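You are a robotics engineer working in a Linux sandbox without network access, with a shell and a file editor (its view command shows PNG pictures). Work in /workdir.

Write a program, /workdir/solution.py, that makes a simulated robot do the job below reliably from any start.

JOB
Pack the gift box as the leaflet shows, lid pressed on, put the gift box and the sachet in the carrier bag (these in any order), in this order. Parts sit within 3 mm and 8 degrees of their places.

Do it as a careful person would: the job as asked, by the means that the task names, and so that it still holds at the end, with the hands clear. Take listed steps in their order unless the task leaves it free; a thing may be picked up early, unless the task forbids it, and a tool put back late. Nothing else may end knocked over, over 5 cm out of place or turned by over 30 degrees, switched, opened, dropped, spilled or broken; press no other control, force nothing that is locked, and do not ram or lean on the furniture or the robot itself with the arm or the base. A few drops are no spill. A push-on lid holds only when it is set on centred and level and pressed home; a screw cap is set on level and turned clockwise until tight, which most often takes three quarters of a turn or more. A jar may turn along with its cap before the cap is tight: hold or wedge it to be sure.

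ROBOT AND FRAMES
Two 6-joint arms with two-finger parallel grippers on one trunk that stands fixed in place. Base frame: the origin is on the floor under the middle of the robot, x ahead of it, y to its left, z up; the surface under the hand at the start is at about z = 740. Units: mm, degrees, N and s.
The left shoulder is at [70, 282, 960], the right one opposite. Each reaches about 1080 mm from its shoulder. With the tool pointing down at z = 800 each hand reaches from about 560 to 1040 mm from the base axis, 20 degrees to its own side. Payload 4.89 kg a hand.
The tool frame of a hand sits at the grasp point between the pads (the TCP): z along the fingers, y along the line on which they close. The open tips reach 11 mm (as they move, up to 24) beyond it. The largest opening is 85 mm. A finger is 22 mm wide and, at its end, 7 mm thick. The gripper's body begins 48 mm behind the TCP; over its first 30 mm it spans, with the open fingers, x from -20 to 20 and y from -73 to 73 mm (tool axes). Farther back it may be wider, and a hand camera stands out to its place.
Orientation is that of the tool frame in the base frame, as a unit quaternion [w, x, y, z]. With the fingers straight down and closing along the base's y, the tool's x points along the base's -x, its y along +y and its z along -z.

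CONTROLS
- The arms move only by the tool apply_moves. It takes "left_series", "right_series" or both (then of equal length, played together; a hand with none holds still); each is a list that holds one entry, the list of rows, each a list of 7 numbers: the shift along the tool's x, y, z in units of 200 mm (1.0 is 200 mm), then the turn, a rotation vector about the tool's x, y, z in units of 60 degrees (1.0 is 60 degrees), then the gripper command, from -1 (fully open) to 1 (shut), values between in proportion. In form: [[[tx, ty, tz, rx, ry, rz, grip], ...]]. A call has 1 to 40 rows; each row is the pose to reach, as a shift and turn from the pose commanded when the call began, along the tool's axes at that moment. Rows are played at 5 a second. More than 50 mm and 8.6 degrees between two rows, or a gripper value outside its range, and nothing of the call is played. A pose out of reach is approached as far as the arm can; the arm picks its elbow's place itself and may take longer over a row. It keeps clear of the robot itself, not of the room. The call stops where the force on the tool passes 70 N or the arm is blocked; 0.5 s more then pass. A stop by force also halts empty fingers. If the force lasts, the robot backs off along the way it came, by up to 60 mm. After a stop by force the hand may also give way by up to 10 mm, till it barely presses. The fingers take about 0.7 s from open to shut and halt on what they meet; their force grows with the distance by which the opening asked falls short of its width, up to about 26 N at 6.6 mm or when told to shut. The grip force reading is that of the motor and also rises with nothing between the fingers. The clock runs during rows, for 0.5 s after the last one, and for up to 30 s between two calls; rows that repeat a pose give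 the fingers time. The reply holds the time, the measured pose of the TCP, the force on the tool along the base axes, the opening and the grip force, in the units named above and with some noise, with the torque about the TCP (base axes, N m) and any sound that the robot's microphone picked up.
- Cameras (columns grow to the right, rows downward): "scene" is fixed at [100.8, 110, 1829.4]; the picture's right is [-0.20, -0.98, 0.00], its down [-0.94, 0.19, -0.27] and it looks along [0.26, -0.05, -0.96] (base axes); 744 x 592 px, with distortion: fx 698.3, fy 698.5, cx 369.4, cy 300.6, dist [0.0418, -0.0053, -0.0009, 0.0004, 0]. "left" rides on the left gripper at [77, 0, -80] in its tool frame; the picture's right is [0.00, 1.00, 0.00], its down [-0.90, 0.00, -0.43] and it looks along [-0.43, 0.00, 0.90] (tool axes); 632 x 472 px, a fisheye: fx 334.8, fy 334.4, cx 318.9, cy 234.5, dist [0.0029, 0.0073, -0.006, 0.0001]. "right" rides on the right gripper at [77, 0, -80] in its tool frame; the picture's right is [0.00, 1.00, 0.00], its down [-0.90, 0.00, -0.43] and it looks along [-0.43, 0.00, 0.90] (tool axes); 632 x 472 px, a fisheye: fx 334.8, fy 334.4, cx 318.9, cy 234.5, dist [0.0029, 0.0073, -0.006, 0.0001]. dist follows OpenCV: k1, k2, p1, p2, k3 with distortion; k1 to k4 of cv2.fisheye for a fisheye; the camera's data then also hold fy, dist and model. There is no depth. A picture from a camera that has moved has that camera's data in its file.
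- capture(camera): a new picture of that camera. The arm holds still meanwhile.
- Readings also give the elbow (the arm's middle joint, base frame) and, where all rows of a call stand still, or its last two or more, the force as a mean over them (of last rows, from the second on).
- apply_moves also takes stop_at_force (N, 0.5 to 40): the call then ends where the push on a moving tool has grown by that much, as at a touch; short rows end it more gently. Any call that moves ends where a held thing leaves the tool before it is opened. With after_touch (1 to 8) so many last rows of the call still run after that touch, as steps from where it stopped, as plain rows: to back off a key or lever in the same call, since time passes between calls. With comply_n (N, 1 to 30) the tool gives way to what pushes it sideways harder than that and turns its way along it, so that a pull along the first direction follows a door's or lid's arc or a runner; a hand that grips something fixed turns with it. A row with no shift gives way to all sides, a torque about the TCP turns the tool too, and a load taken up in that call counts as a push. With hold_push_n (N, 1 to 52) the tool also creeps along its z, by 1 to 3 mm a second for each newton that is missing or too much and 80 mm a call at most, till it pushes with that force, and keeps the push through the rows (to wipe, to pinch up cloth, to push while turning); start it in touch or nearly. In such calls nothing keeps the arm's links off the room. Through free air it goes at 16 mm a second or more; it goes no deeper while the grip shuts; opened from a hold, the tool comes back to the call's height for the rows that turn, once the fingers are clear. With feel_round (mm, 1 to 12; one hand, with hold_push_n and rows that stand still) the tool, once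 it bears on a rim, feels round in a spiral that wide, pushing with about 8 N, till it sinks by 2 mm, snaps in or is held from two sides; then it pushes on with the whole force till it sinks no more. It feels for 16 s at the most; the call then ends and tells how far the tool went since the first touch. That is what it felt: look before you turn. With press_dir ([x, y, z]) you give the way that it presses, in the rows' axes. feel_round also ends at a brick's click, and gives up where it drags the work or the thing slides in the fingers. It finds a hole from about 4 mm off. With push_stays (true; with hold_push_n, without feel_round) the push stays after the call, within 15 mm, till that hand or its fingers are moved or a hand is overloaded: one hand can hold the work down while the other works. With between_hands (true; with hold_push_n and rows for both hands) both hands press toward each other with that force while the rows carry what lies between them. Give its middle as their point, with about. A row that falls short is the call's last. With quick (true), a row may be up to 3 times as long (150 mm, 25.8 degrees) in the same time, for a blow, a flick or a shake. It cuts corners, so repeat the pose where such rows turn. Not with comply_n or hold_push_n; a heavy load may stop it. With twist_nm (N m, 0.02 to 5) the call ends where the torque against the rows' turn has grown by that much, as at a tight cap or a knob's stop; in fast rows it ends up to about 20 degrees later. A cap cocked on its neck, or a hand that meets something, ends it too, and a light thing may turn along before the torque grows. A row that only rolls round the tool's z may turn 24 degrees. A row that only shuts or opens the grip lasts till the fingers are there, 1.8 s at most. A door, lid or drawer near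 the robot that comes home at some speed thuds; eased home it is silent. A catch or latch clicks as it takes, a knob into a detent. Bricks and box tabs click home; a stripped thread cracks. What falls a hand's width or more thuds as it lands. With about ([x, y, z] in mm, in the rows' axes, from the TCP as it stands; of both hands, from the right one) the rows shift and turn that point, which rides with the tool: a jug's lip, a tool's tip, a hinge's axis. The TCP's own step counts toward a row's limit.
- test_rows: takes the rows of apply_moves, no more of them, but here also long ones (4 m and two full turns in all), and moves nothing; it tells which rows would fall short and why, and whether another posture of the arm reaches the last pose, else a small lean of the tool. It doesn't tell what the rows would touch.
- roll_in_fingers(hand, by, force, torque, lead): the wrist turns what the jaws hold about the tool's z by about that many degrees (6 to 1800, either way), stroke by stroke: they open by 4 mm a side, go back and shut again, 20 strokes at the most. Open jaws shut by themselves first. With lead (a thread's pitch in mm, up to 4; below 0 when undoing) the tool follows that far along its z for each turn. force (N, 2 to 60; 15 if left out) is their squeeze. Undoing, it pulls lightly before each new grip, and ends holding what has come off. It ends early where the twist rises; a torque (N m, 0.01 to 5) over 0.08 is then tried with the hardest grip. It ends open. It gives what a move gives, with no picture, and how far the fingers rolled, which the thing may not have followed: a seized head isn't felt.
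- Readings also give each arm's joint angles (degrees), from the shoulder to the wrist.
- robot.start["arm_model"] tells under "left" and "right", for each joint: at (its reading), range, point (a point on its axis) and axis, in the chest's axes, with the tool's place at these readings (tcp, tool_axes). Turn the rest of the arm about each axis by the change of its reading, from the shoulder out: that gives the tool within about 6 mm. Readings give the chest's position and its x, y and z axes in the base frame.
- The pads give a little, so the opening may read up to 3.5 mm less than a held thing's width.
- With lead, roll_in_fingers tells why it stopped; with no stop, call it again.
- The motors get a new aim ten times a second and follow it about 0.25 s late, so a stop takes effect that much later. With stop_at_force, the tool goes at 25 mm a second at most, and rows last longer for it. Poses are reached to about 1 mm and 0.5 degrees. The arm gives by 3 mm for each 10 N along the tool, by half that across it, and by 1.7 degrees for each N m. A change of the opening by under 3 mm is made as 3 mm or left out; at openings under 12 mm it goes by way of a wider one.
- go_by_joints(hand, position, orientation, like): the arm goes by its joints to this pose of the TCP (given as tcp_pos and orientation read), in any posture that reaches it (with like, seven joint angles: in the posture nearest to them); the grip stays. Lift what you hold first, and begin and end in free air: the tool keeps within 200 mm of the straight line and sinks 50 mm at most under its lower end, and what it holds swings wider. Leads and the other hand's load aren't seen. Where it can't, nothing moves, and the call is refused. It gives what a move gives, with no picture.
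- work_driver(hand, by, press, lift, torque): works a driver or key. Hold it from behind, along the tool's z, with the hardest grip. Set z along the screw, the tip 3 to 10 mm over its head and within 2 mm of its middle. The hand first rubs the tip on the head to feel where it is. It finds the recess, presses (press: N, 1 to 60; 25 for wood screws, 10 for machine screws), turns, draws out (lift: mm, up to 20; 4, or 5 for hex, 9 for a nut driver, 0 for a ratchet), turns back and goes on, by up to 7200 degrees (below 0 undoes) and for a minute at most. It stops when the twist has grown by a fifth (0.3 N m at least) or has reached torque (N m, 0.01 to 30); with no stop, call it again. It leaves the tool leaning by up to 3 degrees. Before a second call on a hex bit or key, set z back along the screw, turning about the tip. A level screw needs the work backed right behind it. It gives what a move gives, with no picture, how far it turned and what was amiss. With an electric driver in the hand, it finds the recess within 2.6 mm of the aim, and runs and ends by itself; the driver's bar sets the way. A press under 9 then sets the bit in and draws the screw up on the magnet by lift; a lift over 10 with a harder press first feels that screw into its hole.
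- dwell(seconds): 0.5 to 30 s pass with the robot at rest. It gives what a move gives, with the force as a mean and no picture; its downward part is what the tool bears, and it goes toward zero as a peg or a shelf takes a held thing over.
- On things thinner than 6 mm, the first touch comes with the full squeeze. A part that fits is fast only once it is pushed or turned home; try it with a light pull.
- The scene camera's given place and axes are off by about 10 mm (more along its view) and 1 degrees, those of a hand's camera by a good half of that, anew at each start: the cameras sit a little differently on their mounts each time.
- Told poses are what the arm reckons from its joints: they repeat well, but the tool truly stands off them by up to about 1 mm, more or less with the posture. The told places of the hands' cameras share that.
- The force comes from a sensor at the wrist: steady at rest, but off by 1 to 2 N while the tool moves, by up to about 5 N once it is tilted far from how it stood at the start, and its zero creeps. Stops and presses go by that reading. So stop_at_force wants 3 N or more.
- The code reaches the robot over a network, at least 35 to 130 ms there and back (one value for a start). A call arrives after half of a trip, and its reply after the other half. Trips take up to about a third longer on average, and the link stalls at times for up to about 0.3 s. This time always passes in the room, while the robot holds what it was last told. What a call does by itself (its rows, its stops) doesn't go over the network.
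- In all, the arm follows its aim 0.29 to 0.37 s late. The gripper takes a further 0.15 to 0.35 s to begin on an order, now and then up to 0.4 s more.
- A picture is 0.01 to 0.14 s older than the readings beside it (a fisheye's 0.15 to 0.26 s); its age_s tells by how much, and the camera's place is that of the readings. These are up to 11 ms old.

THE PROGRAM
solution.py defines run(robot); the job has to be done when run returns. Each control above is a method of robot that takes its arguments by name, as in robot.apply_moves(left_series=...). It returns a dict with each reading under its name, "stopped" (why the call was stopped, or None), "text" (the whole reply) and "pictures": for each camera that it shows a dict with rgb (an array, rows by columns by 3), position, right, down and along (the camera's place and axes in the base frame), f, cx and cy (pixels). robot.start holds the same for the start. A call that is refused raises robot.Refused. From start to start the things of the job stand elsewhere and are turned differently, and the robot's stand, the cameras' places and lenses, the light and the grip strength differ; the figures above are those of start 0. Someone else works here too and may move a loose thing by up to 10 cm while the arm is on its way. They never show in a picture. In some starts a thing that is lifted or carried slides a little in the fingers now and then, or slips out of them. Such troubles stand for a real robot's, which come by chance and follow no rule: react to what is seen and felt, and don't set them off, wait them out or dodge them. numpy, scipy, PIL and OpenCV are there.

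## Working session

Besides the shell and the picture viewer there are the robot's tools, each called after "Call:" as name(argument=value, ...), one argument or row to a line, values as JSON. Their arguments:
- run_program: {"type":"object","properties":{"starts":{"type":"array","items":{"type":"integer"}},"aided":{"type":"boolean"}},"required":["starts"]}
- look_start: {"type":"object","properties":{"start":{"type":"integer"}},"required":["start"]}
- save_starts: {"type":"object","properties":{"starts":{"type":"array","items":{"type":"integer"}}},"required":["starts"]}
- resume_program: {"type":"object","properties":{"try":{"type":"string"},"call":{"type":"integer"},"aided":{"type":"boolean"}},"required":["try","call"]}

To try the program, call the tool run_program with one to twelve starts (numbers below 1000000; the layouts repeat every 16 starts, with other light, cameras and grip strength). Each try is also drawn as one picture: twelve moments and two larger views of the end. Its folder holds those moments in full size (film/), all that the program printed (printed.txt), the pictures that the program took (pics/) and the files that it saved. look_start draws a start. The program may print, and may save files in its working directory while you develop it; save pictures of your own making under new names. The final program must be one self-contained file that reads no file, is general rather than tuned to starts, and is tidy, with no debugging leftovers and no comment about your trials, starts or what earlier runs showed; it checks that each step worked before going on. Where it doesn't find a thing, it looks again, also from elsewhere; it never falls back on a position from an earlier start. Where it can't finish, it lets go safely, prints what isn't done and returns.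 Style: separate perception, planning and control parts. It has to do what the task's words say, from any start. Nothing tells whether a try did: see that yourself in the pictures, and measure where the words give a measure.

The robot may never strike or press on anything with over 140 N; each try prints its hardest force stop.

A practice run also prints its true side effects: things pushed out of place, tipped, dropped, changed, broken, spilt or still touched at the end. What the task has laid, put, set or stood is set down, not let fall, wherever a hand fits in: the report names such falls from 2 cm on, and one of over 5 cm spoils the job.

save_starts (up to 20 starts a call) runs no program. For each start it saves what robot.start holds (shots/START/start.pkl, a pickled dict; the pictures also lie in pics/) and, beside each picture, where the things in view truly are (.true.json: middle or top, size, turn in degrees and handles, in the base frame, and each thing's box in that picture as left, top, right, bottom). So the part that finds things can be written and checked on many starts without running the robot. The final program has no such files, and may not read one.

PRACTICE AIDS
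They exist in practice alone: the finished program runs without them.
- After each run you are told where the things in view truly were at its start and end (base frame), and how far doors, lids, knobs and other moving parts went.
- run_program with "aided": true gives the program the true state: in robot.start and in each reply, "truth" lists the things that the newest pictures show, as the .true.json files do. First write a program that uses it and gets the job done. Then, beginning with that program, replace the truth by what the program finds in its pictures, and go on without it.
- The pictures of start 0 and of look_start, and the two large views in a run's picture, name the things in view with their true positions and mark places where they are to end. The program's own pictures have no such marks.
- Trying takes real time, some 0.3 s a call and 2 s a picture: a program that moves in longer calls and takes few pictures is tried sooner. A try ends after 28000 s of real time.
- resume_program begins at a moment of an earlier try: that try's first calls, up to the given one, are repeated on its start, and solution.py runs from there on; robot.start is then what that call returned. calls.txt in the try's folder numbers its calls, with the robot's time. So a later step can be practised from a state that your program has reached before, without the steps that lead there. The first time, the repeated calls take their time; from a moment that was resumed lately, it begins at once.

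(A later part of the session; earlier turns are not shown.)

```bash
cd /workdir; cat dev/p5_*.py
```

```text
# ======================================================================================
# Planning
# ======================================================================================

# ---- The arm and the room it needs ---------------------------------------------------

SIDES = {"left": 1, "right": -1}
UPPER_ARM, FOREARM = 425.0, 392.0
ARM_RADII = np.array([50.0, 62, 62, 62, 55, 58, 62, 72])


@dataclass
class Posture:
    points: np.ndarray
    shoulder: np.ndarray
    bearing: float
    roll: float


def posture(side, T):
    """Points along the arm, its bearing and the wrist's roll for a tool pose; None if out of reach."""
    sign, tool_x, tool_z = SIDES[side], T[:3, 0], T[:3, 2]
    base, wrist3 = np.array([60.0, 420.0 * sign, 960.0]), T[:3, 3] - 242 * tool_z
    radius = np.linalg.norm((wrist3 - base)[:2])
    bearing = heading(wrist3 - base) + sign * np.degrees(np.arcsin(134 / max(radius, 134)))
    across = turn(Z, bearing)[:3, 1]
    link = unit(np.cross(tool_z, across))
    wrist2 = wrist3 - 100 * link
    wrist1 = wrist2 + 127 * sign * across
    span = np.linalg.norm(wrist1 - base)
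    roll = sign * heading([-link @ tool_x, np.cross(link, tool_x) @ tool_z])
    if radius < 190 or not 170 < span < 800 or abs(tool_z @ across) > 0.9:
        return None
    along, line = (UPPER_ARM ** 2 - FOREARM ** 2 + span ** 2) / (2 * span), unit(wrist1 - base)
    elbow = base + along * line + np.sqrt(UPPER_ARM ** 2 - along ** 2) * np.cross(line, across)
    points = np.array([wrist3 + 45 * tool_z, wrist3, wrist2, *np.linspace(wrist1, elbow, 5)])
    return Posture(points, base - 138 * sign * across, bearing, roll)


def arm_blocks(side, T):
    """The room that an arm takes, with the distance that the other arm has to keep."""
    arm = posture(side, T)
    base = np.array([60.0, 420.0 * SIDES[side], 960.0])
    elbow = arm.points[-1] + arm.shoulder - base
    return [block((-90, -120, -330), (140, 120, 60)).moved(T), rod(arm.points[3], arm.points[-1], 90),
            rod(arm.shoulder + 90 * unit(arm.shoulder - elbow), elbow, 110), rod(base - 300 * Z, base + 110 * Z, 110)]


@functools.cache
def gripper_skin(opening):
    """Points on the gripper, and the extra room that each needs; the finger ends come first."""
    parts = finger_blocks(opening)
    ends = np.vstack([part.skin(6) for part in parts[:4]])
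    rest = np.vstack([part.skin(14) for part in parts[4:] + PALM + CAMERA_HOUSING])
    return np.vstack([ends, rest]), np.concatenate([np.zeros(len(ends)), np.full(len(rest), 3.0)])


def skin_of(blocks):
    return np.vstack([np.zeros((0, 3))] + [part.skin(10) for part in blocks])


def clearance(side, T, opening, blocks, load=skin_of([])):
    """The least distance of the arm, the gripper and its load from the blocks; negative if out of reach."""
    arm = posture(side, T)
    if arm is None or abs(arm.roll) > 170:
        return -1e3
    skin, extra = gripper_skin(round(opening))
    points = np.vstack([carry(T, skin), carry(T, load), arm.points])
    extra = np.concatenate([extra, np.zeros(len(load)), ARM_RADII])
    return min((part.distance(points) - extra).min() for part in blocks)


def eased(start, end, step, spin=None):
    """Poses on a straight line that start and end gently; step is the most mm for a row."""
    between, degrees = orientation_path(start, end, spin)
    length = np.linalg.norm(end[:3, 3] - start[:3, 3])
    count = int(np.ceil(max(length / step, degrees / 7.5, 1e-3) * 1.5))
    t = np.arange(1, count + 1) / count
    return [pose(start[:3, 3] + s * (end[:3, 3] - start[:3, 3]), between(s)) for s in t * t * (3 - 2 * t)]


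def path_through(side, stops, step):
    """Poses from stop to stop; the wrist goes the way round that its joint allows."""
    path = []
    for start, end in zip(stops, stops[1:]):
        a, b = posture(side, start), posture(side, end)
        spin = b.bearing - a.bearing + SIDES[side] * (b.roll - a.roll) if a and b else None
        if max(apart(start, end)) > 0.05:
            path += eased(start, end, step, spin)
    return path or stops[-1:]


def at_height(T, z):
    return pose((*T[:2, 3], z), T[:3, :3])


# ---- Grasps --------------------------------------------------------------------------

@dataclass(eq=False)
class Grasp:
    """The tool's pose in a thing's frame, the width held, and the openings to come with, to hold and to let go.

    The hold needs some force, the thing may give by some mm in it, and the tips may be aimed some mm into the table.
    """
    T: np.ndarray
    width: float
    opening: float
    squeeze: float
    release: float
    cost: float = 0.0
    force: float = 8.0
    give: float = 6.0
    scrape: float = 0.0


def grasp_at(point, yaw, width, opening, squeeze, release, lean=0, depth=0.0, frame=np.eye(4), **more):
    """A grasp whose tips go some depth past a point; with no lean it comes from the top of the frame."""
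    T = frame @ tool_down(point, yaw, lean) @ shift(z=depth - tip_reach(width))
    return Grasp(T, width, opening, squeeze, release, **{"cost": 0.1 * abs(depth - 5) * bool(lean)} | more)


def leaning_grasps(point, yaw, width, opening, depths, **more):
    """Grasps from all sides round one closing line, to stand up or turn what has toppled."""
    leans = [sign * lean for lean in (30, 45, 60, 90, 120, 135, 150) for sign in (1, -1)] + [180]
    return [grasp_at(point, yaw, width, opening, width - 5, min(width + 12, opening), lean, depth, **more)
            for lean in leans for depth in depths]


def endwise_grasp(yaw):
    """A grasp of a lying pot or soap by its two ends, for where its sides are crowded."""
    return grasp_at((0, 0, 0), 0, 40, 56, 35, 52, depth=4, frame=turn(Z, yaw) @ turn(X, 90) @ turn(Y, 90), cost=2.0)


def edge_grasp(yaw, lean, height):
    """A light grasp of the lying tag by its side edges; one corner of each pad reaches round, at some height."""
    t = np.radians(lean)
    point = (0, np.sign(lean * yaw) * (11 * abs(np.cos(t)) - 3), height - 11 * abs(np.sin(t)) * np.sign(round(np.cos(t), 3)))
    return grasp_at(point, yaw, 34, 46, 31, 42, lean, force=3.5, scrape=4.5, cost=1.0)


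POTS = ("face cream", "clay mask", "night cream")
# The grasps that fit the room at a thing's final place. The card lid bears only a light squeeze.
SEATING_GRASPS = {name: [grasp_at((0, 0, 6.5), 0, 34, 52, 29, 44)] for name in POTS} | {
    "insert": [grasp_at((-2.75, 0, -1), yaw, 9.5, 28, 0, 24) for yaw in (90, -90)],
    "soap": [grasp_at((0, 0, 6.5), 0, 32, 50, 27, 42)],
    "tag": [grasp_at((0, 0, 12), 0, 2, 16, 0, 12.5)] + [edge_grasp(90, lean, 16) for lean in (35, 45, -35, -45)],
    "lid": [grasp_at((-10, 0, 2), 0, 58, 72, 55.2, 68, force=5.5)],
    "box": [grasp_at((0, 0, -6), 0, 58, 76, 54.5, 68, force=7.0)],
    "shut box": [grasp_at((0, 0, 3.5), 0, 58, 76, 54.5, 65, force=7.0)],
    "sachet": [grasp_at((0, 0, 30.5), 0, 2.5, 34, 0, 13)],
}
OTHER_GRASPS = {name: leaning_grasps((0, 0, 0), 0, 34, 52, [5]) + [endwise_grasp(0)] for name in POTS} | {
    "soap": (leaning_grasps((0, 0, 0), 0, 32, 48, [4, -4]) + leaning_grasps((0, 0, 0), 90, 16, 32, [4])
             + [grasp_at((0, 0, 6.5), 90, 16, 32, 11, 28), endwise_grasp(0), endwise_grasp(90)]),
    "tag": [edge_grasp(90, sign * lean, 0) for lean in (60, 90, 120) for sign in (1, -1)],
    "sachet": leaning_grasps((0, 0, -26), 90, 71, WIDEST, [6, 0], force=4.0, give=14.0),
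}


@dataclass
class Hold:
    """A pose of a thing at which one hand has room for one grasp."""
    T: np.ndarray
    cost: float
    out_of_reach: bool = False


@dataclass
class Transfer:
    """One carry of a thing from hold to hold; it is final if it ends at the thing's goal."""
    side: str
    grasp: Grasp
    holds: tuple
    cost: float
    final: bool

    @property
    def start(self):
        return self.holds[0].T

    @property
    def end(self):
        return self.holds[1].T


def links(start, end, extra=0.0, final=False):
    """The carries between two sets of holds."""
    pairs = {key: (start[key], end[key]) for key in start if key in end}
    return [Transfer(*key, (a, b), a.cost + b.cost + extra, final)
            for key, (a, b) in pairs.items() if not (a.out_of_reach or b.out_of_reach)]


def cheapest(transfers):
    return min((transfer.cost for transfer in transfers), default=np.inf)


HOVER = 75.0
SAFE_HEIGHT = 880.0


class Planner:
    """Finds routes, viewpoints and carries in the world as it is known."""

    def __init__(self, world):
        self.world = world

    def parking(self, side):
        if side == "left":
            return tool_down((270, 690, 1080))
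        wall = self.world.side_wall
        return tool_down((310, -330 if wall is None else min(wall + 230, -300), 1070))

    def obstacles(self, side, but=()):
        other = "right" if side == "left" else "left"
        return self.world.fixtures() + self.world.blocks(but) + arm_blocks(other, self.parking(other))

    def routes(self, side, start, end, opening, load):
        """Free ways from pose to pose, the shortest first: to some height, across, and on to the end."""
        blocks, skin = self.obstacles(side), skin_of(load)
        tight = min(8, *(clearance(side, T, opening, blocks, skin) for T in (start, end))) - 1
        lowest = max(min(start[2, 3], end[2, 3]), 0 if load else SAFE_HEIGHT)
        heights = [lowest + rise for rise in (0, 20, 45, 75, 110, 150, 200, 250) if not rise or lowest + rise < 1100]
        middle = self.world.beside_mat(-40, -40) if "mat" in self.world.poses else np.array([380.0, 0, 0])

        def free(stops, need):
            return all(clearance(side, T, opening, blocks, skin) >= need for T in path_through(side, stops, 35))

        for wanted, detour, height in itertools.product((18, tight), (False, True), heights):
            up, down = (at_height(T, height if detour else max(height, T[2, 3])) for T in (start, end))
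            halfway = path_through(side, [up, down], 45)
            across = [up, *[pose(middle + height * Z, halfway[len(halfway) // 2][:3, :3])] * detour, down]
            if free([start, up], tight) and free([down, end], tight) and free(across, wanted):
                yield [start, *across, end]

    def viewpoint(self, side, target, yaw, pitch, distance, load):
        """A free pose from which the camera sees the target, or None."""
        blocks, skin = self.obstacles(side), skin_of(load)
        for farther, swing in itertools.product((0, 40, 90), (0, 20, -20)):
            T = tool_down((0, 0, 0), yaw + swing, pitch)
            T[:3, 3] = target - carry(T, CAMERA_MOUNT[:3, 3] + (distance + farther) * unit([-0.3, 0, 0.95]))
            if T[2, 3] > 850 and clearance(side, T, WIDEST, blocks, skin) > 18:
                return T
        return None

    def grip_room(self, side, T, grasp, blocks, above=40.0):
        """The clearance for coming to a tool pose, shutting there, and lifting."""
        room, T = np.inf, shift(z=grasp.scrape) @ T
        for A, opening in ((T, grasp.opening), (T, grasp.width), (T @ shift(z=-30), grasp.opening),
                           (T @ shift(z=-HOVER), grasp.opening), (shift(z=above) @ T, grasp.width)):
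            if room > 0:
                room = min(room, clearance(side, A, opening, blocks))
        return room

    def holds(self, poses, grasps, but, above=40.0, dislike=lambda side, grasp, tool: 0.0):
        """For each hand and grasp, the best of some equal poses of a thing."""
        found = {}
        for side in SIDES:
            blocks = self.obstacles(side, but)
            for T, grasp in itertools.product(poses, grasps):
                tool = T @ grasp.T
                lean = angle(tool[:3, 2], -Z)
                arm = posture(side, tool) if lean < 63 and abs(tool[2, 1]) < 0.4 else None
                if arm is None:
                    continue
                crossing = max(0.0, -SIDES[side] * tool[1, 3] - 100)
                cost = (grasp.cost / 2 + (lean / 45) ** 2 + (arm.roll / 160) ** 4 + abs(arm.roll) / 400
                        + (crossing / 250) ** 2 + dislike(side, grasp, tool))
                best = found[side, grasp].cost if (side, grasp) in found else np.inf
                if cost < best:
                    room = self.grip_room(side, tool, grasp, blocks, above)
                    cost += (max(0.0, 12 - room) / 8) ** 2
                    if room > 1.5 and cost < best:
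                        found[side, grasp] = Hold(T, cost)
        return found

    def grasps(self, name):
        shut = name == "box" and "lid" in self.world.packed
        return SEATING_GRASPS["shut box" if shut else name] + OTHER_GRASPS.get(name, [])

    def resting_holds(self, name, T, but=(), toward=()):
        """Holds of a thing where it rests; best those that need little turning on the way to some other holds."""
        def turning(side, grasp, tool):
            return apart(tool, toward[side, grasp].T @ grasp.T)[1] / 240 if (side, grasp) in toward else 0.0

        return self.holds([T @ S for S in self.world.shapes[name].symmetries], self.grasps(name), [name, *but], dislike=turning)

    def seat_holds(self, name):
        """Holds at a part's place in the box; best with the camera high up and over the empty end."""
        box = self.world.where("box")
        poses = [box @ flip @ PLACES[name] for flip in self.world.shapes["box"].symmetries]
        if name != "insert":
            poses.append(poses[0] @ turn(Z, 180))
        camera_side = box[:3, 0] * (name in OTHER_GRASPS) + 3 * Z

        def dislike(side, grasp, tool):
            over_parts = tool[:3, 2] @ box[:3, 0] > 0.3
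            return np.inf if over_parts else -0.5 * tool[:3, 0] @ camera_side

        return self.holds(poses, SEATING_GRASPS[name], [name, "box"], 90, dislike)

    def bag_holds(self, name, place, above):
        """Holds at a place in the bag; with the box, the camera has room only over the bag's longer end."""
        bag = self.world.where("bag")

        def dislike(side, grasp, tool):
            return np.inf if tool[:3, 0] @ bag[:3, 0] < -0.5 else 0.0

        poses = [bag @ place @ flip for flip in self.world.shapes[name].symmetries]
        return self.holds(poses, self.grasps(name)[:1], [name, "bag"], above, dislike)

    def free_spots(self, name, blocks):
        """A few places on the mat with the most room round them."""
        reach = np.linalg.norm(self.world.shapes[name].size[:2]) / 2
        grid = np.array([self.world.beside_mat(x, y, MAT_TOP) for x in range(-120, 121, 15) for y in range(-240, 241, 15)])
        grid = grid[self.world.on_mat(grid) > min(reach + 15, 70)]
        room = np.min([part.distance(grid + 12 * Z) for part in blocks], axis=0) - min(reach, 45)
        merit = np.where(room > 8, np.minimum(room, 70) - 0.1 * np.linalg.norm(grid[:, :2] - (450, 0), axis=1), -np.inf)
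        spots = []
        while len(spots) < 3 and np.isfinite(merit.max()):
            spots.append(grid[merit.argmax()])
            merit[np.linalg.norm(grid - spots[-1], axis=1) < 70] = -np.inf
        return spots

    def stages(self, name, shun=()):
        """Holds at free spots, with the thing upright or, if it has other grasps, lying."""
        shape, blocks = self.world.shapes[name], self.world.blocks(but=[name]) + list(shun)
        rests = shape.rests[:2 if name in OTHER_GRASPS else 1]
        poses = [shape.resting(up, yaw, spot) for spot in self.free_spots(name, blocks) for up, period in rests
                 for yaw in range(0, (360 if up[2] < 0.9 else period) or 1, 45)]
        skin = skin_of(shape.solids)
        return [self.resting_holds(name, T) for T in poses
                if min(part.distance(carry(T, skin)).min() for part in blocks) > 10
                and self.world.on_mat(carry(T, shape.corners)).min() > 0]

    def relays(self, name, start, goal):
        """The first carries of the ways from some holds to others that set the thing down on the mat in between."""
        stages = self.stages(name) if start and goal else []
        if name == "tag":
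            stages = [{key: hold for key, hold in stage.items() if hold.T[2, 2] < 0.5} for stage in stages]
        to_go = [cheapest(links(stage, goal)) for stage in stages]
        for _ in range(2):
            to_go = [min(to_go[k], *(cheapest(links(stage, other, 4 + cost)) for other, cost in zip(stages, to_go)))
                     for k, stage in enumerate(stages)]
        return [transfer for stage, cost in zip(stages, to_go) if np.isfinite(cost) for transfer in links(start, stage, cost)]

    def crowding(self, name, goal):
        """The things without which there would be more holds for a thing or at its goal, and at last the box."""
        poses = self.world.poses

        def choices():
            return len(self.resting_holds(name, poses[name])) + len(goal())

        gains, now = {}, choices()
        for other in [other for other in poses if other in SEATING_GRASPS and other not in (name, "box")]:
            T = poses.pop(other)
            gains[other] = choices() - now
            poses[other] = T
        helpful = sorted((other for other in gains if gains[other] > 0), key=gains.get, reverse=True)
        return helpful + ["box"] * (name != "box" and "box" in poses)
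```

```bash
cd /workdir; cat dev/p6_*.py
```

```text
# ======================================================================================
# Control
# ======================================================================================

def as_rows(base, poses, grip):
    """Rows for apply_moves or test_rows; the turns run on smoothly past half a turn."""
    rows, last = [], np.zeros(3)
    for T in poses:
        relative = inverse(base) @ T
        turning = rotation_vector(relative)
        last = min((turning, turning - 360 * unit(turning)), key=lambda v: np.linalg.norm(v - last))
        rows.append([*map(float, relative[:3, 3] / 200), *map(float, last / 60), grip])
    return rows


def grip_for(opening):
    return float(np.clip(1 - 2 * opening / WIDEST, -1, 1))


class Hand:
    """One arm with its gripper and its camera; both hands share the newest readings."""

    def __init__(self, robot, side, readings):
        self.robot, self.side, self.readings = robot, side, readings
        self.camera = Camera()
        self.asked = self.opening
        self.laden = False

    @property
    def T(self):
        w, x, y, z = self.readings[self.side + "_orientation"]
        return pose(self.readings[self.side + "_tcp_pos"], Rotation.from_quat([x, y, z, w]).as_matrix())

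    @property
    def opening(self):
        return float(self.readings[self.side + "_opening"])

    @property
    def squeeze(self):
        """The grip force on something between the fingers."""
        return float(self.readings[self.side + "_gripper_force"]) * (self.opening > 0.8)

    def gripping(self):
        return self.squeeze > 2.5

    def _send(self, rows, **options):
        """Plays rows; returns why they were stopped, if they were."""
        try:
            reply = self.robot.apply_moves(**{self.side + "_series": [rows]}, **options)
        except self.robot.Refused as refusal:
            raise Trouble(f"a move was refused: {refusal}") from refusal
        self.readings.update({key: value for key, value in reply.items() if key != "pictures"})
        self.readings["snapped"] |= "snap" in reply["text"]
        return reply["stopped"] or ""

    def _stand(self, rows, **options):
        self._send([[0.0] * 6 + [grip_for(self.asked)]] * rows, **options)

    def _play(self, poses, **options):
        """Goes through some poses; True if a force stopped the hand."""
        for _ in range(len(poses) + 5):
            base, count = self.T, 1
            while count < min(40, len(poses)) and apart(base, poses[count])[1] < 150:
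                count += 1
            stopped = self._send(as_rows(base, poses[:count], grip_for(self.asked)), **options)
            if "left the tool" in stopped:
                if self.laden and not self.tighten(3.0):
                    raise Trouble("what the hand held has slipped out")
                count = int(np.argmin([sum(apart(self.T, T)) for T in poses[:count]]))
            elif stopped:
                return True
            elif apart(self.T, poses[count - 1])[0] > 12:
                break
            poses = poses[count:]
            if not poses:
                return False
        raise Trouble("the arm fell short of its aim")

    def in_reach(self, path):
        rows = as_rows(self.T, path, grip_for(self.asked))
        try:
            reply = self.robot.test_rows(**{self.side + "_series": [rows[::-(len(rows) // 40 + 1)][::-1]]})
        except self.robot.Refused:
            return False
        return "every row is in reach" in reply["text"]

    def follow(self, path):
        """Moves through free air."""
        if self._play(path + path[-1:]):
            raise Trouble("the arm met something on its way")

    def glide(self, T, step=20.0):
        self.follow(path_through(self.side, [self.T, T], step))

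    def feel(self, T, force, step=2.0):
        """Goes slowly to T, or till something pushes back with that force; returns the way left."""
        start = self.T
        between, degrees = orientation_path(start, T)
        count = int(np.ceil(max(apart(start, T)[0] / step, degrees / 3, 1)))
        line = [pose(start[:3, 3] + s * (T - start)[:3, 3], between(s)) for s in np.arange(1, count + 1) / count]
        self._play(line + [T], stop_at_force=force)
        return apart(self.T, T)[0]

    def feel_round(self):
        """Slides what bears on a rim round in a small spiral till it sinks in."""
        self._stand(4, hold_push_n=6, feel_round=4)

    def press(self, force):
        """Pushes along the fingers for a moment."""
        self._stand(10, hold_push_n=force)

    def fingers(self, opening):
        """Sets the opening, and waits till the fingers are there or have closed on something."""
        closing, rows = opening < self.opening, 2 * (opening != self.asked)
        self.asked, self.laden = opening, False
        for _ in range(3):
            if rows:
                self._stand(rows)
            if abs(self.opening - opening) < 3 or closing and self.gripping():
                return
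            rows = 3

    def tighten(self, force):
        """Closes a little further if the grip is weaker than that; True if something is held."""
        for _ in range(2):
            if self.squeeze < force and self.asked > 0:
                self.fingers(max(self.asked - 3, 0))
        self.laden = self.gripping()
        return self.laden

    def look(self):
        picture = self.robot.capture(camera=self.side)["pictures"][self.side]
        return View(picture, self.camera, self.opening)


@dataclass
class Load:
    """What the working hand holds, with its pose in the tool frame."""
    name: str
    grasp: Grasp
    T: np.ndarray


CLEAR_OF_BAG = 1010.0


class Skills:
    """Looking, taking and putting down with one hand at a time, while the other is parked."""

    def __init__(self, robot, world):
        self.readings = {key: value for key, value in robot.start.items() if key != "pictures"} | {"snapped": False}
        self.hands = {side: Hand(robot, side, self.readings) for side in SIDES}
        self.hand = self.hands["left"]
        self.world, self.planner = world, Planner(world)
        self.load = None

    # ---- Moving

    def leave_start(self):
        """Brings both hands down, clear of the shelf, and out to their sides."""
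        for side, hand in self.hands.items():
            x, y, _ = hand.T[:3, 3]
            hand.follow(path_through(side, [hand.T, tool_down((min(x, 360), y, 1060)), self.planner.parking(side)], 45))

    def load_blocks(self, tool=np.eye(4)):
        return [solid.moved(tool @ self.load.T) for solid in self.world.shapes[self.load.name].solids] if self.load else []

    def travel(self, T):
        hand = self.hand
        routes = self.planner.routes(hand.side, hand.T, T, hand.opening, self.load_blocks())
        for stops in itertools.islice(routes, 8):
            path = path_through(hand.side, stops, 32 if self.load else 45)
            if hand.in_reach(path):
                hand.follow(path)
                self.check_load()
                return
        LOG("no way from", hand.T[:3, 3], lean_and_yaw(hand.T), "to", T[:3, 3], lean_and_yaw(T))
        raise NoWay(f"there is no free way for the {hand.side} hand")

    def travel_to_any(self, poses, room):
        """Goes to the first of some poses that has so much room and a free way; returns it."""
        hand = self.hand
        blocks, skin = self.planner.obstacles(hand.side), skin_of(self.load_blocks())
        for T in poses:
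            if clearance(hand.side, T, hand.opening, blocks, skin) > room:
                with contextlib.suppress(NoWay):
                    self.travel(T)
                    return T
        raise NoWay(f"there is no free way for the {hand.side} hand")

    def reaches(self, T):
        """Whether the robot itself finds that the working hand can come down to a pose."""
        above = shift(z=90) @ T
        return self.hand.in_reach(path_through(self.hand.side, [self.hand.T, above, T], 60))

    def park(self):
        self.travel(self.planner.parking(self.hand.side))

    def use(self, side):
        if side != self.hand.side:
            self.park()
            self.hand = self.hands[side]

    def leave_bag(self):
        """Rises straight up between the handles; empty fingers shut, so as not to catch them."""
        if not self.load:
            self.hand.fingers(0)
        self.hand.glide(at_height(self.hand.T, CLEAR_OF_BAG), 15)

    def back_off(self):
        """After trouble: notes whether the load is still there, and draws the hand out of contact."""
        hand, world = self.hand, self.world
        if self.load and not self.holding():
            world.last_seen[self.load.name] = hand.T @ self.load.T
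            self.load = None
        if not self.load and hand.gripping():
            hand.fingers(hand.opening + 10)
        if hand.T[2, 3] < SAFE_HEIGHT:
            hand.feel(shift(z=32) @ hand.T if self.load else hand.T @ shift(z=-32), 8, 5)
        if hand.T[2, 3] < CLEAR_OF_BAG and world.over_bag(hand.T[:3, 3]):
            self.leave_bag()

    # ---- Looking

    def look_from(self, sights):
        """Views of targets, given with yaw, pitch and distance, as far as the hand has room."""
        views = []
        for sight in sights:
            T = self.planner.viewpoint(self.hand.side, *sight, self.load_blocks())
            if T is not None:
                with contextlib.suppress(NoWay):
                    self.travel(T)
                    views.append(self.look())
        return views

    def look(self):
        view = self.hand.look()
        view.load = self.load_blocks(view.tool)
        return view

    def look_aside(self, target, tool):
        """One view of a target from across the direction of a tool pose."""
        yaw, now = lean_and_yaw(tool)[1], lean_and_yaw(self.hand.T)[1]
        for swing, pitch in itertools.product((90, 55), (-15, 15)):
            for side_yaw in sorted((wrap(yaw + swing), wrap(yaw - swing)), key=lambda a: abs(a - now)):
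                views = self.look_from([(target, side_yaw, pitch, 200)])
                if views:
                    return views
        return []

    def measure(self, name, views):
        """Makes a thing's pose exact from some views, if the last of them still shows it there."""
        if not self.world.refit(name, views) or self.world.gone(name, views[-1]):
            self.lose(name)

    def lose(self, name):
        self.world.forget(name)
        raise Trouble(f"the {name} is not where it was")

    def measure_load(self, view):
        """Sees how the load sits between the fingers; it can only shift and turn along the pads."""
        load, shape = self.load, self.world.shapes[self.load.name]
        if load.grasp.width > 5:
            view.load = []
            slack, axes = [3, 0.5, 1.5, 1, 5, 1], view.tool[:3, :3]
            fit = fit_shape([view], shape, view.tool @ load.T, slack, axes=axes)
            if fit.support < 0.6:
                wide = fit_shape([view], shape, view.tool @ load.T, [6, 0.5, 6, 1, 10, 1], (18, 12, 6, 4, 2.5, 1.5), axes=axes)
                fit = wide if wide.support > fit.support + 0.15 else fit
            LOG(load.name, "in hand", pose_error(inverse(view.tool) @ fit.T, load.T), "s %.2f" % fit.support, fit.count)
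            if fit.support > 0.4:
                load.T = inverse(view.tool) @ fit.T
            view.load = self.load_blocks(view.tool)

    # ---- Taking and putting down

    def holding(self):
        grasp = self.load.grasp
        return self.hand.gripping() and grasp.width - grasp.give < self.hand.opening < grasp.width + 4

    def check_load(self):
        if self.load and not (self.hand.tighten(3.0) and self.holding()):
            raise Trouble(f"the {self.load.name} is not in the hand")

    def pick(self, name, transfer):
        world, grasp = self.world, transfer.grasp
        world.poses[name] = transfer.start
        self.use(transfer.side)
        hand = self.hand
        views = self.look_aside(transfer.start[:3, 3], transfer.start @ grasp.T)
        if views:
            self.measure(name, views)
        hand.fingers(grasp.opening)
        for move, distance in ((self.travel, HOVER), (hand.glide, 30)):
            move(world.poses[name] @ grasp.T @ shift(z=-distance))
            views.append(self.look())
            self.measure(name, views)
            if self.planner.grip_room(hand.side, world.poses[name] @ grasp.T, grasp, self.planner.obstacles(hand.side, [name])) < 0:
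                raise Trouble(f"there is no room to take the {name} this way")
        if hand.feel(world.poses[name] @ grasp.T, 6, 4) > 3.5:
            raise Trouble(f"the fingers met something on their way round the {name}")
        hand.fingers(grasp.squeeze)
        hand.tighten(grasp.force)
        wanted = inverse(grasp.T)
        error = pose_error(inverse(hand.T) @ world.poses[name], wanted) * (1, 0, 1, 0, 1, 0)
        self.load = Load(name, grasp, nudged(wanted, error))
        world.forget(name)
        if not self.holding():
            self.load = None
            hand.fingers(grasp.opening)
            raise Trouble(f"the fingers did not get hold of the {name}")
        hand.glide(shift(z=25) @ hand.T, 10)
        LOG(name, "lifted, error", error)
        self.check_load()

    def let_go(self, retreat=55.0):
        """Opens the fingers and draws back along them."""
        hand, load = self.hand, self.load
        self.load = None
        self.world.last_seen[load.name] = hand.T @ load.T
        hand.fingers(load.grasp.release)
        hand.glide(hand.T @ shift(z=-retreat), 12)

    def press_down(self, point, forces):
        """Presses on a point with the shut finger tips, harder till it snaps; returns how high it stayed."""
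        hand = self.hand
        homes = [tool_down(point + tip_reach(0) * Z, yaw) for yaw in (lean_and_yaw(hand.T)[1], 0, 90, -90)]
        home = shift(z=-30) @ self.travel_to_any([shift(z=30) @ T for T in homes], 5)
        hand.fingers(0)
        hand.glide(shift(z=16) @ home)
        hand.feel(shift(z=-3) @ home, 4)
        for force in forces:
            if force == forces[0] or not self.readings["snapped"]:
                hand.press(force)
        height = hand.T[2, 3] - home[2, 3]
        hand.glide(shift(z=50) @ home)
        return height

    def set_down(self, place):
        """Stands the load on a free place of the mat."""
        hand, name = self.hand, self.load.name
        self.travel(shift(z=25) @ place @ inverse(self.load.T))
        self.measure_load(self.look())
        hand.glide(shift(z=10) @ place @ inverse(self.load.T))
        if hand.feel(shift(z=-8) @ place @ inverse(self.load.T), 3.5) > 18:
            raise Trouble(f"something is in the way of the {name}")
        self.let_go()
        self.world.poses[name] = place
```

```bash
cd /workdir; cat dev/p7_*.py; cat dev/dbg.py
```

```text
# ======================================================================================
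# The job
# ======================================================================================

LOOSE_THINGS = ["box", "insert", "lid", "sachet", "clay mask", "night cream", "soap", "face cream", "tag"]
# How far a part sinks from the first rim that it could meet, and how far short of its place it may be felt to stop.
SINKING = collections.defaultdict(lambda: (24.0, 8.0), insert=(14.0, 2.5), lid=(34.0, 4.5))
TAG_OFFSETS = [(0, 0), (0, 0), (1.2, 0), (-1.2, 0), (0, 1.6), (0, -1.6), (0, 3.2), (0, -3.2), (2.4, 0), (-2.4, 0),
               (0, 4.8), (0, -4.8)]
BAG_FLOOR, BAG_END, ABOVE_BAG = -62.0, 116.5, 190.0
IN_BAG = {"box": shift(-19, 0, BAG_FLOOR + 25.5), "sachet": shift(96, 0, BAG_FLOOR + 47.5) @ turn(Z, 90)}
MOST_TROUBLES = 8


class Job:
    """The steps of the job in their order; each is checked, and tried again after trouble."""

    def __init__(self, robot):
        self.world = World()
        self.skills = Skills(robot, self.world)
        self.planner = self.skills.planner
        self.calibrated, self.bagged = set(), {}
        self.surveyed = self.pressed = False
        self.bag_inside = None
        self.failures = collections.Counter()

    def steps_left(self):
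        steps = {} if self.surveyed else {"find the things": self.survey}
        steps |= {f"pack the {name}": functools.partial(self.pack, name) for name in PLACES if name not in self.world.packed}
        steps |= {} if self.pressed else {"press the lid on": self.press_lid}
        return steps | {f"put the {name} into the bag": functools.partial(self.bag, name)
                        for name in IN_BAG if name not in self.bagged}

    def run(self):
        troubles, unsure = collections.Counter(), False
        self.skills.leave_start()
        while self.steps_left():
            title, step = next(iter(self.steps_left().items()))
            if troubles[title] >= MOST_TROUBLES:
                break
            try:
                LOG("=====", title, troubles[title], "recover" * unsure)
                if unsure:
                    self.recover(troubles[title])
                else:
                    step()
                unsure = False
            except Trouble as trouble:
                print(f"Trying to {title}: {trouble}.")
                LOG("TROUBLE", trouble, DUMP(self))
                troubles[title] += 1
                unsure = True
        self.withdraw()
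        print("Not done: " + ", ".join(self.steps_left()) if self.steps_left() else "The job is done.")

    def withdraw(self):
        """Puts down what is still held and takes the hands clear."""
        skills = self.skills
        with contextlib.suppress(Trouble):
            skills.back_off()
            if skills.load:
                self.put_aside()
        with contextlib.suppress(Trouble):
            if skills.load:
                skills.hand.feel(at_height(skills.hand.T, TABLE_TOP), 3.5, 5)
                skills.let_go()
        with contextlib.suppress(Trouble):
            skills.park()

    # ---- Finding the things

    def survey(self):
        world, skills = self.world, self.skills
        if "left" not in self.calibrated:
            skills.use("left")
            views = []
            for y in (330, 190, 50, -90):
                skills.travel(tool_down((360, y, 1000), -90, 15))
                views.append(skills.look())
            balance_colours(skills.hand.camera, views, [(250, 600), (-100, 350)])
            world.find_mat(views)
            for name in ("box", "insert"):
                if not world.find(name, views, world.areas()):
                    raise Trouble(f"the {name} is not in view")
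            self.calibrate("left", views)
            world.refit_mat(views)
            self.find_leaflet()
            self.look_over_table(0)
        self.calibrate("right")
        self.find_bag()
        self.surveyed = True
        if self.missing():
            self.look_over_table(25)

    def calibrate(self, side, views=()):
        """Learns where a hand's camera truly sits, from five sides of the box and the insert."""
        world, skills, sign = self.world, self.skills, SIDES[side]
        if side in self.calibrated:
            return
        skills.use(side)
        names = ["insert", "box"]
        middle = np.mean([world.where(name)[:3, 3] for name in names], axis=0)
        sights = [(-50, 0, 80, 10, 240), (0, 60, 0, 15, 210), (0, -60, 0, -20, 260), (30, 0, -85, -10, 190),
                  (-70, 0, -85, 15, 290)]
        around = skills.look_from([(middle + (x, y, 0), yaw * sign, pitch, far) for x, y, yaw, pitch, far in sights])
        camera = skills.hand.camera
        if len(around) < 4:
            raise Trouble("there is no room to look at the box from all sides")
        balance_colours(camera, around, [(c - 150, c + 150) for c in world.beside_mat(0, 0)[:2]])
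        level = [SHAPES[name].resting(Z, heading(world.poses[name][:3, 0]), (*world.poses[name][:2, 3], MAT_TOP))
                 for name in names]
        poses = calibrate(camera, [*views, *around], [(SHAPES[name], T) for name, T in zip(names, level)])
        LOG("calibrated", side, pose_error(camera.correction, np.eye(4)), np.zeros(1), camera.gain, poses and [ERR(n, T) for n, T in zip(names, poses)])
        if not poses:
            raise Trouble("the pictures of the box and the insert do not agree")
        world.poses.update(zip(names, poses))
        camera.margin = 2.0
        self.calibrated.add(side)

    def find_leaflet(self):
        """The leaflet is in the hands' way and tells where the wall is; unseen, it is taken to be near."""
        world, skills = self.world, self.skills
        views = []
        for y in (-100, 60):
            with contextlib.suppress(NoWay):
                skills.travel(pose(world.beside_mat(30, y, 1000)) @ turn(Y, -35) @ tool_down((0, 0, 0), -90, 10))
                views.append(skills.look())
        if views:
            starts = [world.leaflet_at(x, y) for x in range(190, 320, 40) for y in range(-320, 90, 40)]
            world.fit_fixture("leaflet", views, starts)

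    def find_bag(self):
        """Measures the bag; returns how it looks inside."""
        world, skills = self.world, self.skills
        skills.use("right")
        guess = world.poses.get("bag", world.last_seen.get("bag", pose(world.beside_mat(15, -430))))
        target = np.array([*guess[:2, 3], TABLE_TOP + 80])
        views = skills.look_from([(target, 90, 25, 330), (target + (0, 60, 0), 90, 30, 300), (target + (0, 40, 0), -90, -5, 330)])
        if not ("bag" in world.poses and world.refit("bag", views)) and not world.find("bag", views, world.areas(target)[1:2]):
            raise Trouble("the bag is not in view")
        if world.poses["bag"][1, 0] < 0:
            world.poses["bag"] = world.poses["bag"] @ turn(Z, 180)
        if world.side_wall is None:
            world.side_wall = world.poses["bag"][1, 3] - 262
        return inside_of_bag(views[-1], world.poses["bag"])

    def missing(self):
        held = [self.skills.load.name] if self.skills.load else []
        return [name for name in LOOSE_THINGS if name not in (*self.world.poses, *self.world.packed, *self.bagged, *held)]

    def look_close(self, swing):
        """Views from three sides of the places where missing things were last."""
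        places = [self.world.likely_place(name) for name in self.missing()]
        sights = [(np.array([*place[:2], MAT_TOP]), yaw + swing, pitch, 230) for place in places if place is not None
                  for yaw, pitch in ((-80, 10), (0, -10), (80, 10))]
        return self.skills.look_from(sights[:6])

    def look_over_table(self, swing):
        """Checks each thing's place and searches for those that are gone, with both hands if need be."""
        world, skills = self.world, self.skills
        sights = [(world.beside_mat(x, y, MAT_TOP), yaw + swing, pitch, 310) for x, y, yaw, pitch in
                  [(0, -130, -90, 15), (0, 40, -90, 10), (20, 230, -90, 10), (40, 220, 0, -5), (0, -60, 0, 0), (40, 150, 80, 5)]]
        views = []
        for side in sorted(self.calibrated, key=lambda side: side != skills.hand.side):
            skills.use(side)
            views += skills.look_from(sights)
            if self.surveyed:
                views += self.look_close(swing)
            self.review(views)
            if not self.missing():
                break

    def review(self, views):
        """Brings what is known into line with new views."""
        world = self.world
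        part = next((name for name in PLACES if name not in world.packed), None)
        if part in self.missing() and "box" in world.poses and world.seated(part, views):
            return
        for name in LOOSE_THINGS:
            if name in world.poses and world.in_view(name, views) and not world.refit(name, views):
                world.forget(name)
        for name in self.missing():
            world.find(name, views, world.areas(world.likely_place(name)))
        for name in self.missing():
            world.find_again(name, views)

    def recover(self, count):
        """After trouble: frees the hand and finds out anew where things are."""
        world, skills = self.world, self.skills
        skills.back_off()
        swing = 25 * ((count - 1) % 3) * (-1) ** count
        if skills.load and self.missing():
            views = self.look_close(swing)
            if all([world.find(name, views, world.areas(world.likely_place(name))[:2]) for name in self.missing()]):
                return
        if skills.load:
            self.put_aside()
        if self.pressed:
            self.check_fall_into_bag()
        if "left" in self.calibrated and self.steps_left():
            self.look_over_table(swing)

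    def check_fall_into_bag(self):
        """A thing that slipped over the bag is in it if the bag now looks different inside."""
        world = self.world
        for name in self.missing():
            if name in world.last_seen and world.over_bag(world.last_seen[name][:3, 3]):
                if differs(self.find_bag(), self.bag_inside):
                    self.bagged[name] = inverse(world.poses["bag"]) @ world.last_seen[name]

    # ---- Carrying

    def held(self):
        skills = self.skills
        return {(skills.hand.side, skills.load.grasp): Hold(skills.hand.T @ skills.load.T, 0.0)}

    def bring(self, name, goal):
        """Takes a thing and, if need be, sets it down on the way; returns the carry that ends at the goal."""
        world, skills = self.world, self.skills
        for _ in range(6):
            ends = goal()
            start = self.held() if skills.load else self.planner.resting_holds(name, world.where(name), toward=ends)
            transfer = self.choose(name, start, ends)
            if not transfer:
                self.make_room(name, goal)
                continue
            self.take(name, transfer)
            if transfer.final:
                return transfer
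            skills.set_down(transfer.end)
        raise Trouble(f"there is no way to bring the {name} to its place")

    def take(self, name, transfer):
        if not self.skills.load:
            self.failures[name, transfer.side, transfer.grasp] += 1
            self.skills.pick(name, transfer)
            self.failures[name, transfer.side, transfer.grasp] -= 1

    def choose(self, name, start, goal):
        """The best first carry from some holds to others, straight there if it can be."""
        return (self.in_reach(name, links(start, goal, final=True))
                or self.in_reach(name, self.planner.relays(name, start, goal)))

    def in_reach(self, name, transfers):
        """The best of some carries that the robot itself finds in reach, or None."""
        skills = self.skills

        def dislike(transfer):
            return (transfer.cost + 0.3 * (transfer.side != skills.hand.side)
                    + 0.7 * self.failures[name, transfer.side, transfer.grasp])

        LOG(name, "transfers", len(transfers), [(t.side, round(float(t.cost), 1), t.final) for t in sorted(transfers, key=dislike)[:4]])
        for transfer in sorted(transfers, key=dislike)[:40]:
            for hold in transfer.holds[bool(skills.load):]:
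                if not any(hold.out_of_reach for hold in transfer.holds):
                    skills.use(transfer.side)
                    hold.out_of_reach = not skills.reaches(hold.T @ transfer.grasp.T)
            if not any(hold.out_of_reach for hold in transfer.holds):
                return transfer
        return None

    def make_room(self, name, goal):
        """Moves the thing that crowds the named one most, or else the box, to a free place."""
        world, planner = self.world, self.planner
        if self.skills.load:
            return self.put_aside()
        for other in planner.crowding(name, goal):
            start = planner.resting_holds(other, world.poses[other])
            stages = planner.stages(other, shun=world.solids(other))
            transfer = self.in_reach(other, [transfer for stage in stages for transfer in links(start, stage)])
            if transfer:
                self.take(other, transfer)
                return self.skills.set_down(transfer.end)
        raise Trouble(f"there is no room to take the {name}")

    def put_aside(self):
        name = self.skills.load.name
        transfer = self.in_reach(name, [transfer for stage in self.planner.stages(name) for transfer in links(self.held(), stage)])
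        if not transfer:
            raise Trouble(f"there is no free place for the {name}")
        self.skills.set_down(transfer.end)

    # ---- Packing

    def pack(self, name):
        world, skills = self.world, self.skills
        transfer = self.bring(name, lambda: self.planner.seat_holds(name))
        skills.readings["snapped"] = False
        self.lower_into_box(name, inverse(world.poses["box"]) @ transfer.end)
        skills.let_go(30 if name == "lid" else 55)
        skills.hand.fingers(70)
        if not world.seated(name, [skills.look()]):
            raise Trouble(f"the {name} is not seen in its place")

    def lower_into_box(self, name, place):
        """Aims the load by sight and lowers it by feel; where it meets a rim, feels for the way in."""
        world, skills, hand = self.world, self.skills, self.skills.hand
        sinking, tolerance = SINKING[name]

        def aim(x, y, z):
            return world.poses["box"] @ shift(x, y, z) @ place @ inverse(skills.load.T)

        def off_place():
            return (hand.T @ skills.load.T - world.poses["box"] @ place)[:3, 3]

        toward_robot = -np.sign(world.poses["box"][0, 1])
        looks = [(75 * toward_robot, 36), (40 * toward_robot, 14)] if name == "lid" else [(0, 55), (0, 6)]
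        for x, y in TAG_OFFSETS if name == "tag" else [(0, 0)] * 3:
            views = []
            for aside, above in [] if x or y else looks:
                (hand.glide if views else skills.travel)(aim(0, aside, sinking + above))
                views.append(skills.look())
                skills.measure_load(views[-1])
                skills.measure("box", views)
            for _ in range(2):
                hand.glide(aim(x, y, sinking + (8 if name == "lid" else 3)), 15)
            hand.feel(aim(x, y, -4), 4.5)
            LOG(name, "PECK", x, y, "short %.1f" % off_place()[2])
            if off_place()[2] > tolerance and name != "tag":
                hand.feel_round()
                LOG(name, "PECK felt round", off_place())
            skills.check_load()
            if off_place()[2] < tolerance:
                world.poses["box"] = shift(*off_place()[:2] * (name != "tag")) @ world.poses["box"]
                return
            hand.glide(shift(z=sinking + 6 - off_place()[2]) @ hand.T, 10)
        raise Trouble(f"the {name} does not go into its place")

    def press_lid(self):
        world, skills = self.world, self.skills
        box = world.where("box")
        if apart(skills.hand.T, box)[0] > 150:
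            skills.use("left" if box[1, 3] > 0 else "right")
            skills.measure("box", skills.look_from([(box[:3, 3], yaw, 10, 220) for yaw in (-60, 30)]) + [skills.look()])
        height = skills.press_down(carry(world.poses["box"], 25.5 * Z), (8, 12, 17, 23))
        LOG("snapped", skills.readings["snapped"], "height %.1f" % height)
        if height > 3 or not skills.readings["snapped"] and height > 1:
            world.unpack_lid(height)
            raise Trouble("the lid does not go home")
        self.pressed = True

    # ---- Bagging

    def bag(self, name):
        world, skills = self.world, self.skills
        if not skills.load:
            self.bag_inside = self.find_bag()
        transfer = self.bring(name, lambda: self.planner.bag_holds(name, IN_BAG[name], ABOVE_BAG))
        place = inverse(world.poses["bag"]) @ transfer.end
        self.lower_into_bag(name, place)
        self.bagged[name] = inverse(world.poses["bag"]) @ skills.hand.T @ skills.load.T
        skills.let_go(32)
        skills.leave_bag()

    def lower_into_bag(self, name, place):
        """Checks that the bag is still there and lowers the load by feel; the sachet goes where the box leaves room."""
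        world, skills, hand = self.world, self.skills, self.skills.hand

        def aim(x, z):
            return shift(z=z) @ world.poses["bag"] @ shift(x - place[0, 3]) @ place @ inverse(skills.load.T)

        skills.travel_to_any([shift(-90, 240 - 20 * k) @ aim(0, 110 + 30 * k) for k in range(5)] + [shift(-110) @ aim(0, 265)], 12)
        view = skills.look()
        skills.measure_load(view)
        if world.gone("bag", view):
            skills.lose("bag")
        spots = [(place[0, 3], 6.0)]
        if name == "sachet":
            box = float(np.clip(self.bagged["box"][0, 3], -21, 21))
            ends = sorted(((box + sign * (95 + BAG_END)) / 2 for sign in (1, -1)), key=abs)
            spots = [(np.clip(ends[0], -97, 97), 12.0), (np.clip(ends[1], -97, 97), 12.0), (np.clip(ends[0], -80, 80), 62.0)]
        for x, tolerance in spots:
            skills.travel(aim(x, ABOVE_BAG))
            skills.measure_load(skills.look())
            hand.glide(aim(x, ABOVE_BAG))
            short = hand.feel(aim(x, -6), 3.5, 4) - 6
            LOG(name, "BAG short %.1f" % short)
            skills.check_load()
            if short < tolerance:
                return
            hand.glide(aim(x, ABOVE_BAG), 10)
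        raise Trouble(f"the {name} met something on its way into the bag")


def run(robot):
    Job(robot).run()

# ---- development hooks ----
import pickle as _pk, time as _tm
np.set_printoptions(precision=2, suppress=True, linewidth=170)
_LOG = open('log.txt', 'w'); _N = [0, 0]; _T0 = _tm.time()
_TRUE = {}
_NAMES = {'gift box': 'box', 'black box insert': 'insert', 'mini face cream pot': 'face cream', 'mini clay mask pot': 'clay mask', 'mini night cream pot': 'night cream', 'pink guest soap': 'soap', 'small thank-you tag': 'tag', 'gold box lid': 'lid', 'sachet': 'sachet', 'carrier bag': 'bag', 'gift kit board': 'mat', 'gift box leaflet': 'leaflet'}
def LOG(*a, **k):
    print(*a, file=_LOG, flush=True, **k)
def ERR(name, T):
    return (T[:3, 3] - _TRUE[name]['centre']).round(1) if name in _TRUE else T[:3, 3].round(1)
def DUMP(job):
    s = job.skills; f = 'w%03d.pkl' % _N[0]
    _pk.dump(dict(poses=job.world.poses, packed=job.world.packed, side_wall=job.world.side_wall, side=s.hand.side, T=s.hand.T, opening=s.hand.opening, load=s.load and (s.load.name, s.load.T)), open(f, 'wb'))
    return f
_IN = [0.0]
class _Spy:
    def __init__(s, r): s.r = r; s.start = r.start; s.Refused = r.Refused; s.last = dict(r.start)
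    def __getattr__(s, name):
        def call(**kw):
            _N[0] += 1
            t0 = _tm.time()
            rep = getattr(s.r, name)(**kw)
            _IN[0] += _tm.time() - t0
            for t in rep.get('truth') or []:
                n = _NAMES.get(t['name'], t['name'])
                if n in _TRUE and np.linalg.norm(np.subtract(t['centre'], _TRUE[n]['centre'])) > 3 and t['centre'][2] < 800 and _TRUE[n]['centre'][2] < 800: LOG('TRUTH', n, _TRUE[n]['centre'], '->', t['centre'], t.get('tilt'))
                _TRUE[n] = t
            if name == 'capture':
                c = kw['camera']; p = dict(rep['pictures'][c]); rgb = np.asarray(p.pop('rgb'))
                p['png'] = cv2.imencode('.png', rgb)[1]
                _pk.dump({'pic': p, 'opening': s.last.get(c + '_opening'), 'side': c, 'truth': rep.get('truth')}, open('v%03d.pkl' % _N[0], 'wb'))
                LOG('#%d' % _N[0], 'capture', c)
            elif name == 'test_rows':
                if 'every row' not in rep['text']: LOG('#%d' % _N[0], 'test', rep['text'][:200])
            else:
                s.last.update(rep)
                h = 'left' if 'left_series' in kw or kw.get('hand') == 'left' else 'right'
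                extra = [l for l in rep['text'].split('\n') if not l.startswith(('left', 'right', 'chest', 'clock')) or 'short' in l]
                LOG('#%d' % _N[0], 't%.1f' % rep['clock'], h, {k: v for k, v in kw.items() if 'series' not in k} or '', rep[h + '_tcp_pos'], 'F', rep[h + '_ft_force'], *(['M', rep[h + '_ft_torque']] if len(kw) > 1 else []), 'w', rep[h + '_opening'], rep[h + '_gripper_force'], rep['stopped'] or '', extra or '')
            return rep
        return call
_run = run
def run(robot):
    try: _run(_Spy(robot))
    finally: LOG('real', round(_tm.time() - _T0), 'in calls', round(_IN[0]), 'cpu', round(_tm.process_time()), 'calls', _N[0])
```

```bash
cd /workdir; grep -n "TROUBLE" runs/019_start*/log.txt; echo; grep -n -B22 -A6 "TROUBLE.*slipped" runs/019_start13/log.txt | cut -c1-220 | tail -60
```

```text
runs/019_start1/log.txt:92:TROUBLE the insert is not where it was w092.pkl
runs/019_start1/log.txt:229:TROUBLE the box is not where it was w192.pkl
runs/019_start1/log.txt:517:TROUBLE what the hand held has slipped out w397.pkl
runs/019_start1/log.txt:614:TROUBLE the sachet is not where it was w490.pkl
runs/019_start13/log.txt:489:TROUBLE the sachet is not where it was w366.pkl
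runs/019_start13/log.txt:542:TROUBLE what the hand held has slipped out w423.pkl
runs/019_start15/log.txt:363:TROUBLE the lid is not where it was w271.pkl
runs/019_start6/log.txt:293:TROUBLE what the hand held has slipped out w228.pkl
runs/019_start7/log.txt:254:TROUBLE what the hand held has slipped out w204.pkl
runs/019_start8/log.txt:133:TROUBLE the face cream is not where it was w120.pkl

520-bag refit 3 [np.float64(0.74), np.float64(0.74)] 470 col 0.84 moved [ 0.1   0.16 -0.07] err [ 2.  -0.1  0.4] tilt 0.0
521-sachet transfers 0 []
522-sachet transfers 359 [('left', 8.1, False), ('left', 8.2, False), ('left', 8.2, False), ('left', 8.3, False)]
523-#407 t714.1 right  [310.3, -404.5, 1070.2] F [-0.5, 1.4, -1.0] w 0.0 28.3  
524-#411 t719.6 left  [621.3, 268.8, 864.0] F [0.0, 0.6, 1.0] w 46.8 0.1  
525-#412 capture left
526-sachet refit 1 [np.float64(0.85), np.float64(0.67)] 110 col 0.84 moved [-1.14 -1.3  -0.15] err [-0.  -0.2 -0.1] tilt 99.1
527-sachet newest 0.67 110
528-#413 t721.4 left  [621.2, 268.9, 863.9] F [0.3, 0.6, 0.8] w 85.2 0.0  
529-#415 t727.4 left  [608.4, 255.0, 846.3] F [-0.7, 0.5, 0.5] w 85.2 0.0  
530-#416 capture left
531-sachet refit 2 [np.float64(0.86), np.float64(0.61)] 220 col 0.90 moved [-0.46  1.31  1.75] err [-0.5  1.1  1.6] tilt 99.3
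532-sachet newest 0.85 110
533-#417 t729.2 left  [601.5, 253.1, 803.8] F [0.2, -0.4, 0.7] w 85.2 0.1  
534-#418 capture left
535-sachet refit 3 [np.float64(0.85), np.float64(0.6)] 330 col 0.91 moved [0.04 0.23 0.33] err [-0.4  1.4  1.9] tilt 99.6
536-sachet newest 0.83 110
537-#419 t731.9 left {'stop_at_force': 6} [597.1, 254.7, 774.1] F [0.1, -0.3, 0.4] M [0.04, 0.02, 0.0] w 85.2 0.1  
538-#420 t733.6 left  [597.2, 255.0, 774.6] F [0.7, -0.1, 2.1] w 68.0 4.4  
539-#421 t734.8 left  [597.0, 254.6, 796.9] F [-0.6, 0.1, 0.0] w 66.5 0.1 stopped in row 4 (left hand): the held thing left the tool; the commanded pose is now the measured one ['stopped in row 4 (left hand): the held th
540-#422 t735.8 left  [597.0, 254.7, 796.9] F [-0.5, 0.2, -0.2] w 63.1 0.2  
541-#423 t736.9 left  [597.0, 254.6, 796.9] F [-0.7, 0.3, -0.3] w 60.4 0.0  
542:TROUBLE what the hand held has slipped out w423.pkl
543-===== put the sachet into the bag 2 recover
544-#424 t739.2 left {'stop_at_force': 8} [602.2, 253.1, 828.5] F [0.0, -0.3, -0.3] M [0.05, 0.01, -0.02] w 60.4 0.1  
545-#426 t743.8 left  [432.7, -105.8, 958.5] F [-0.2, 0.3, -0.1] w 60.4 0.0  
546-#427 capture left
547-#429 t746.2 left  [426.8, 80.9, 962.0] F [-1.4, 0.6, -0.2] w 60.4 0.0  
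548-#430 capture left
```

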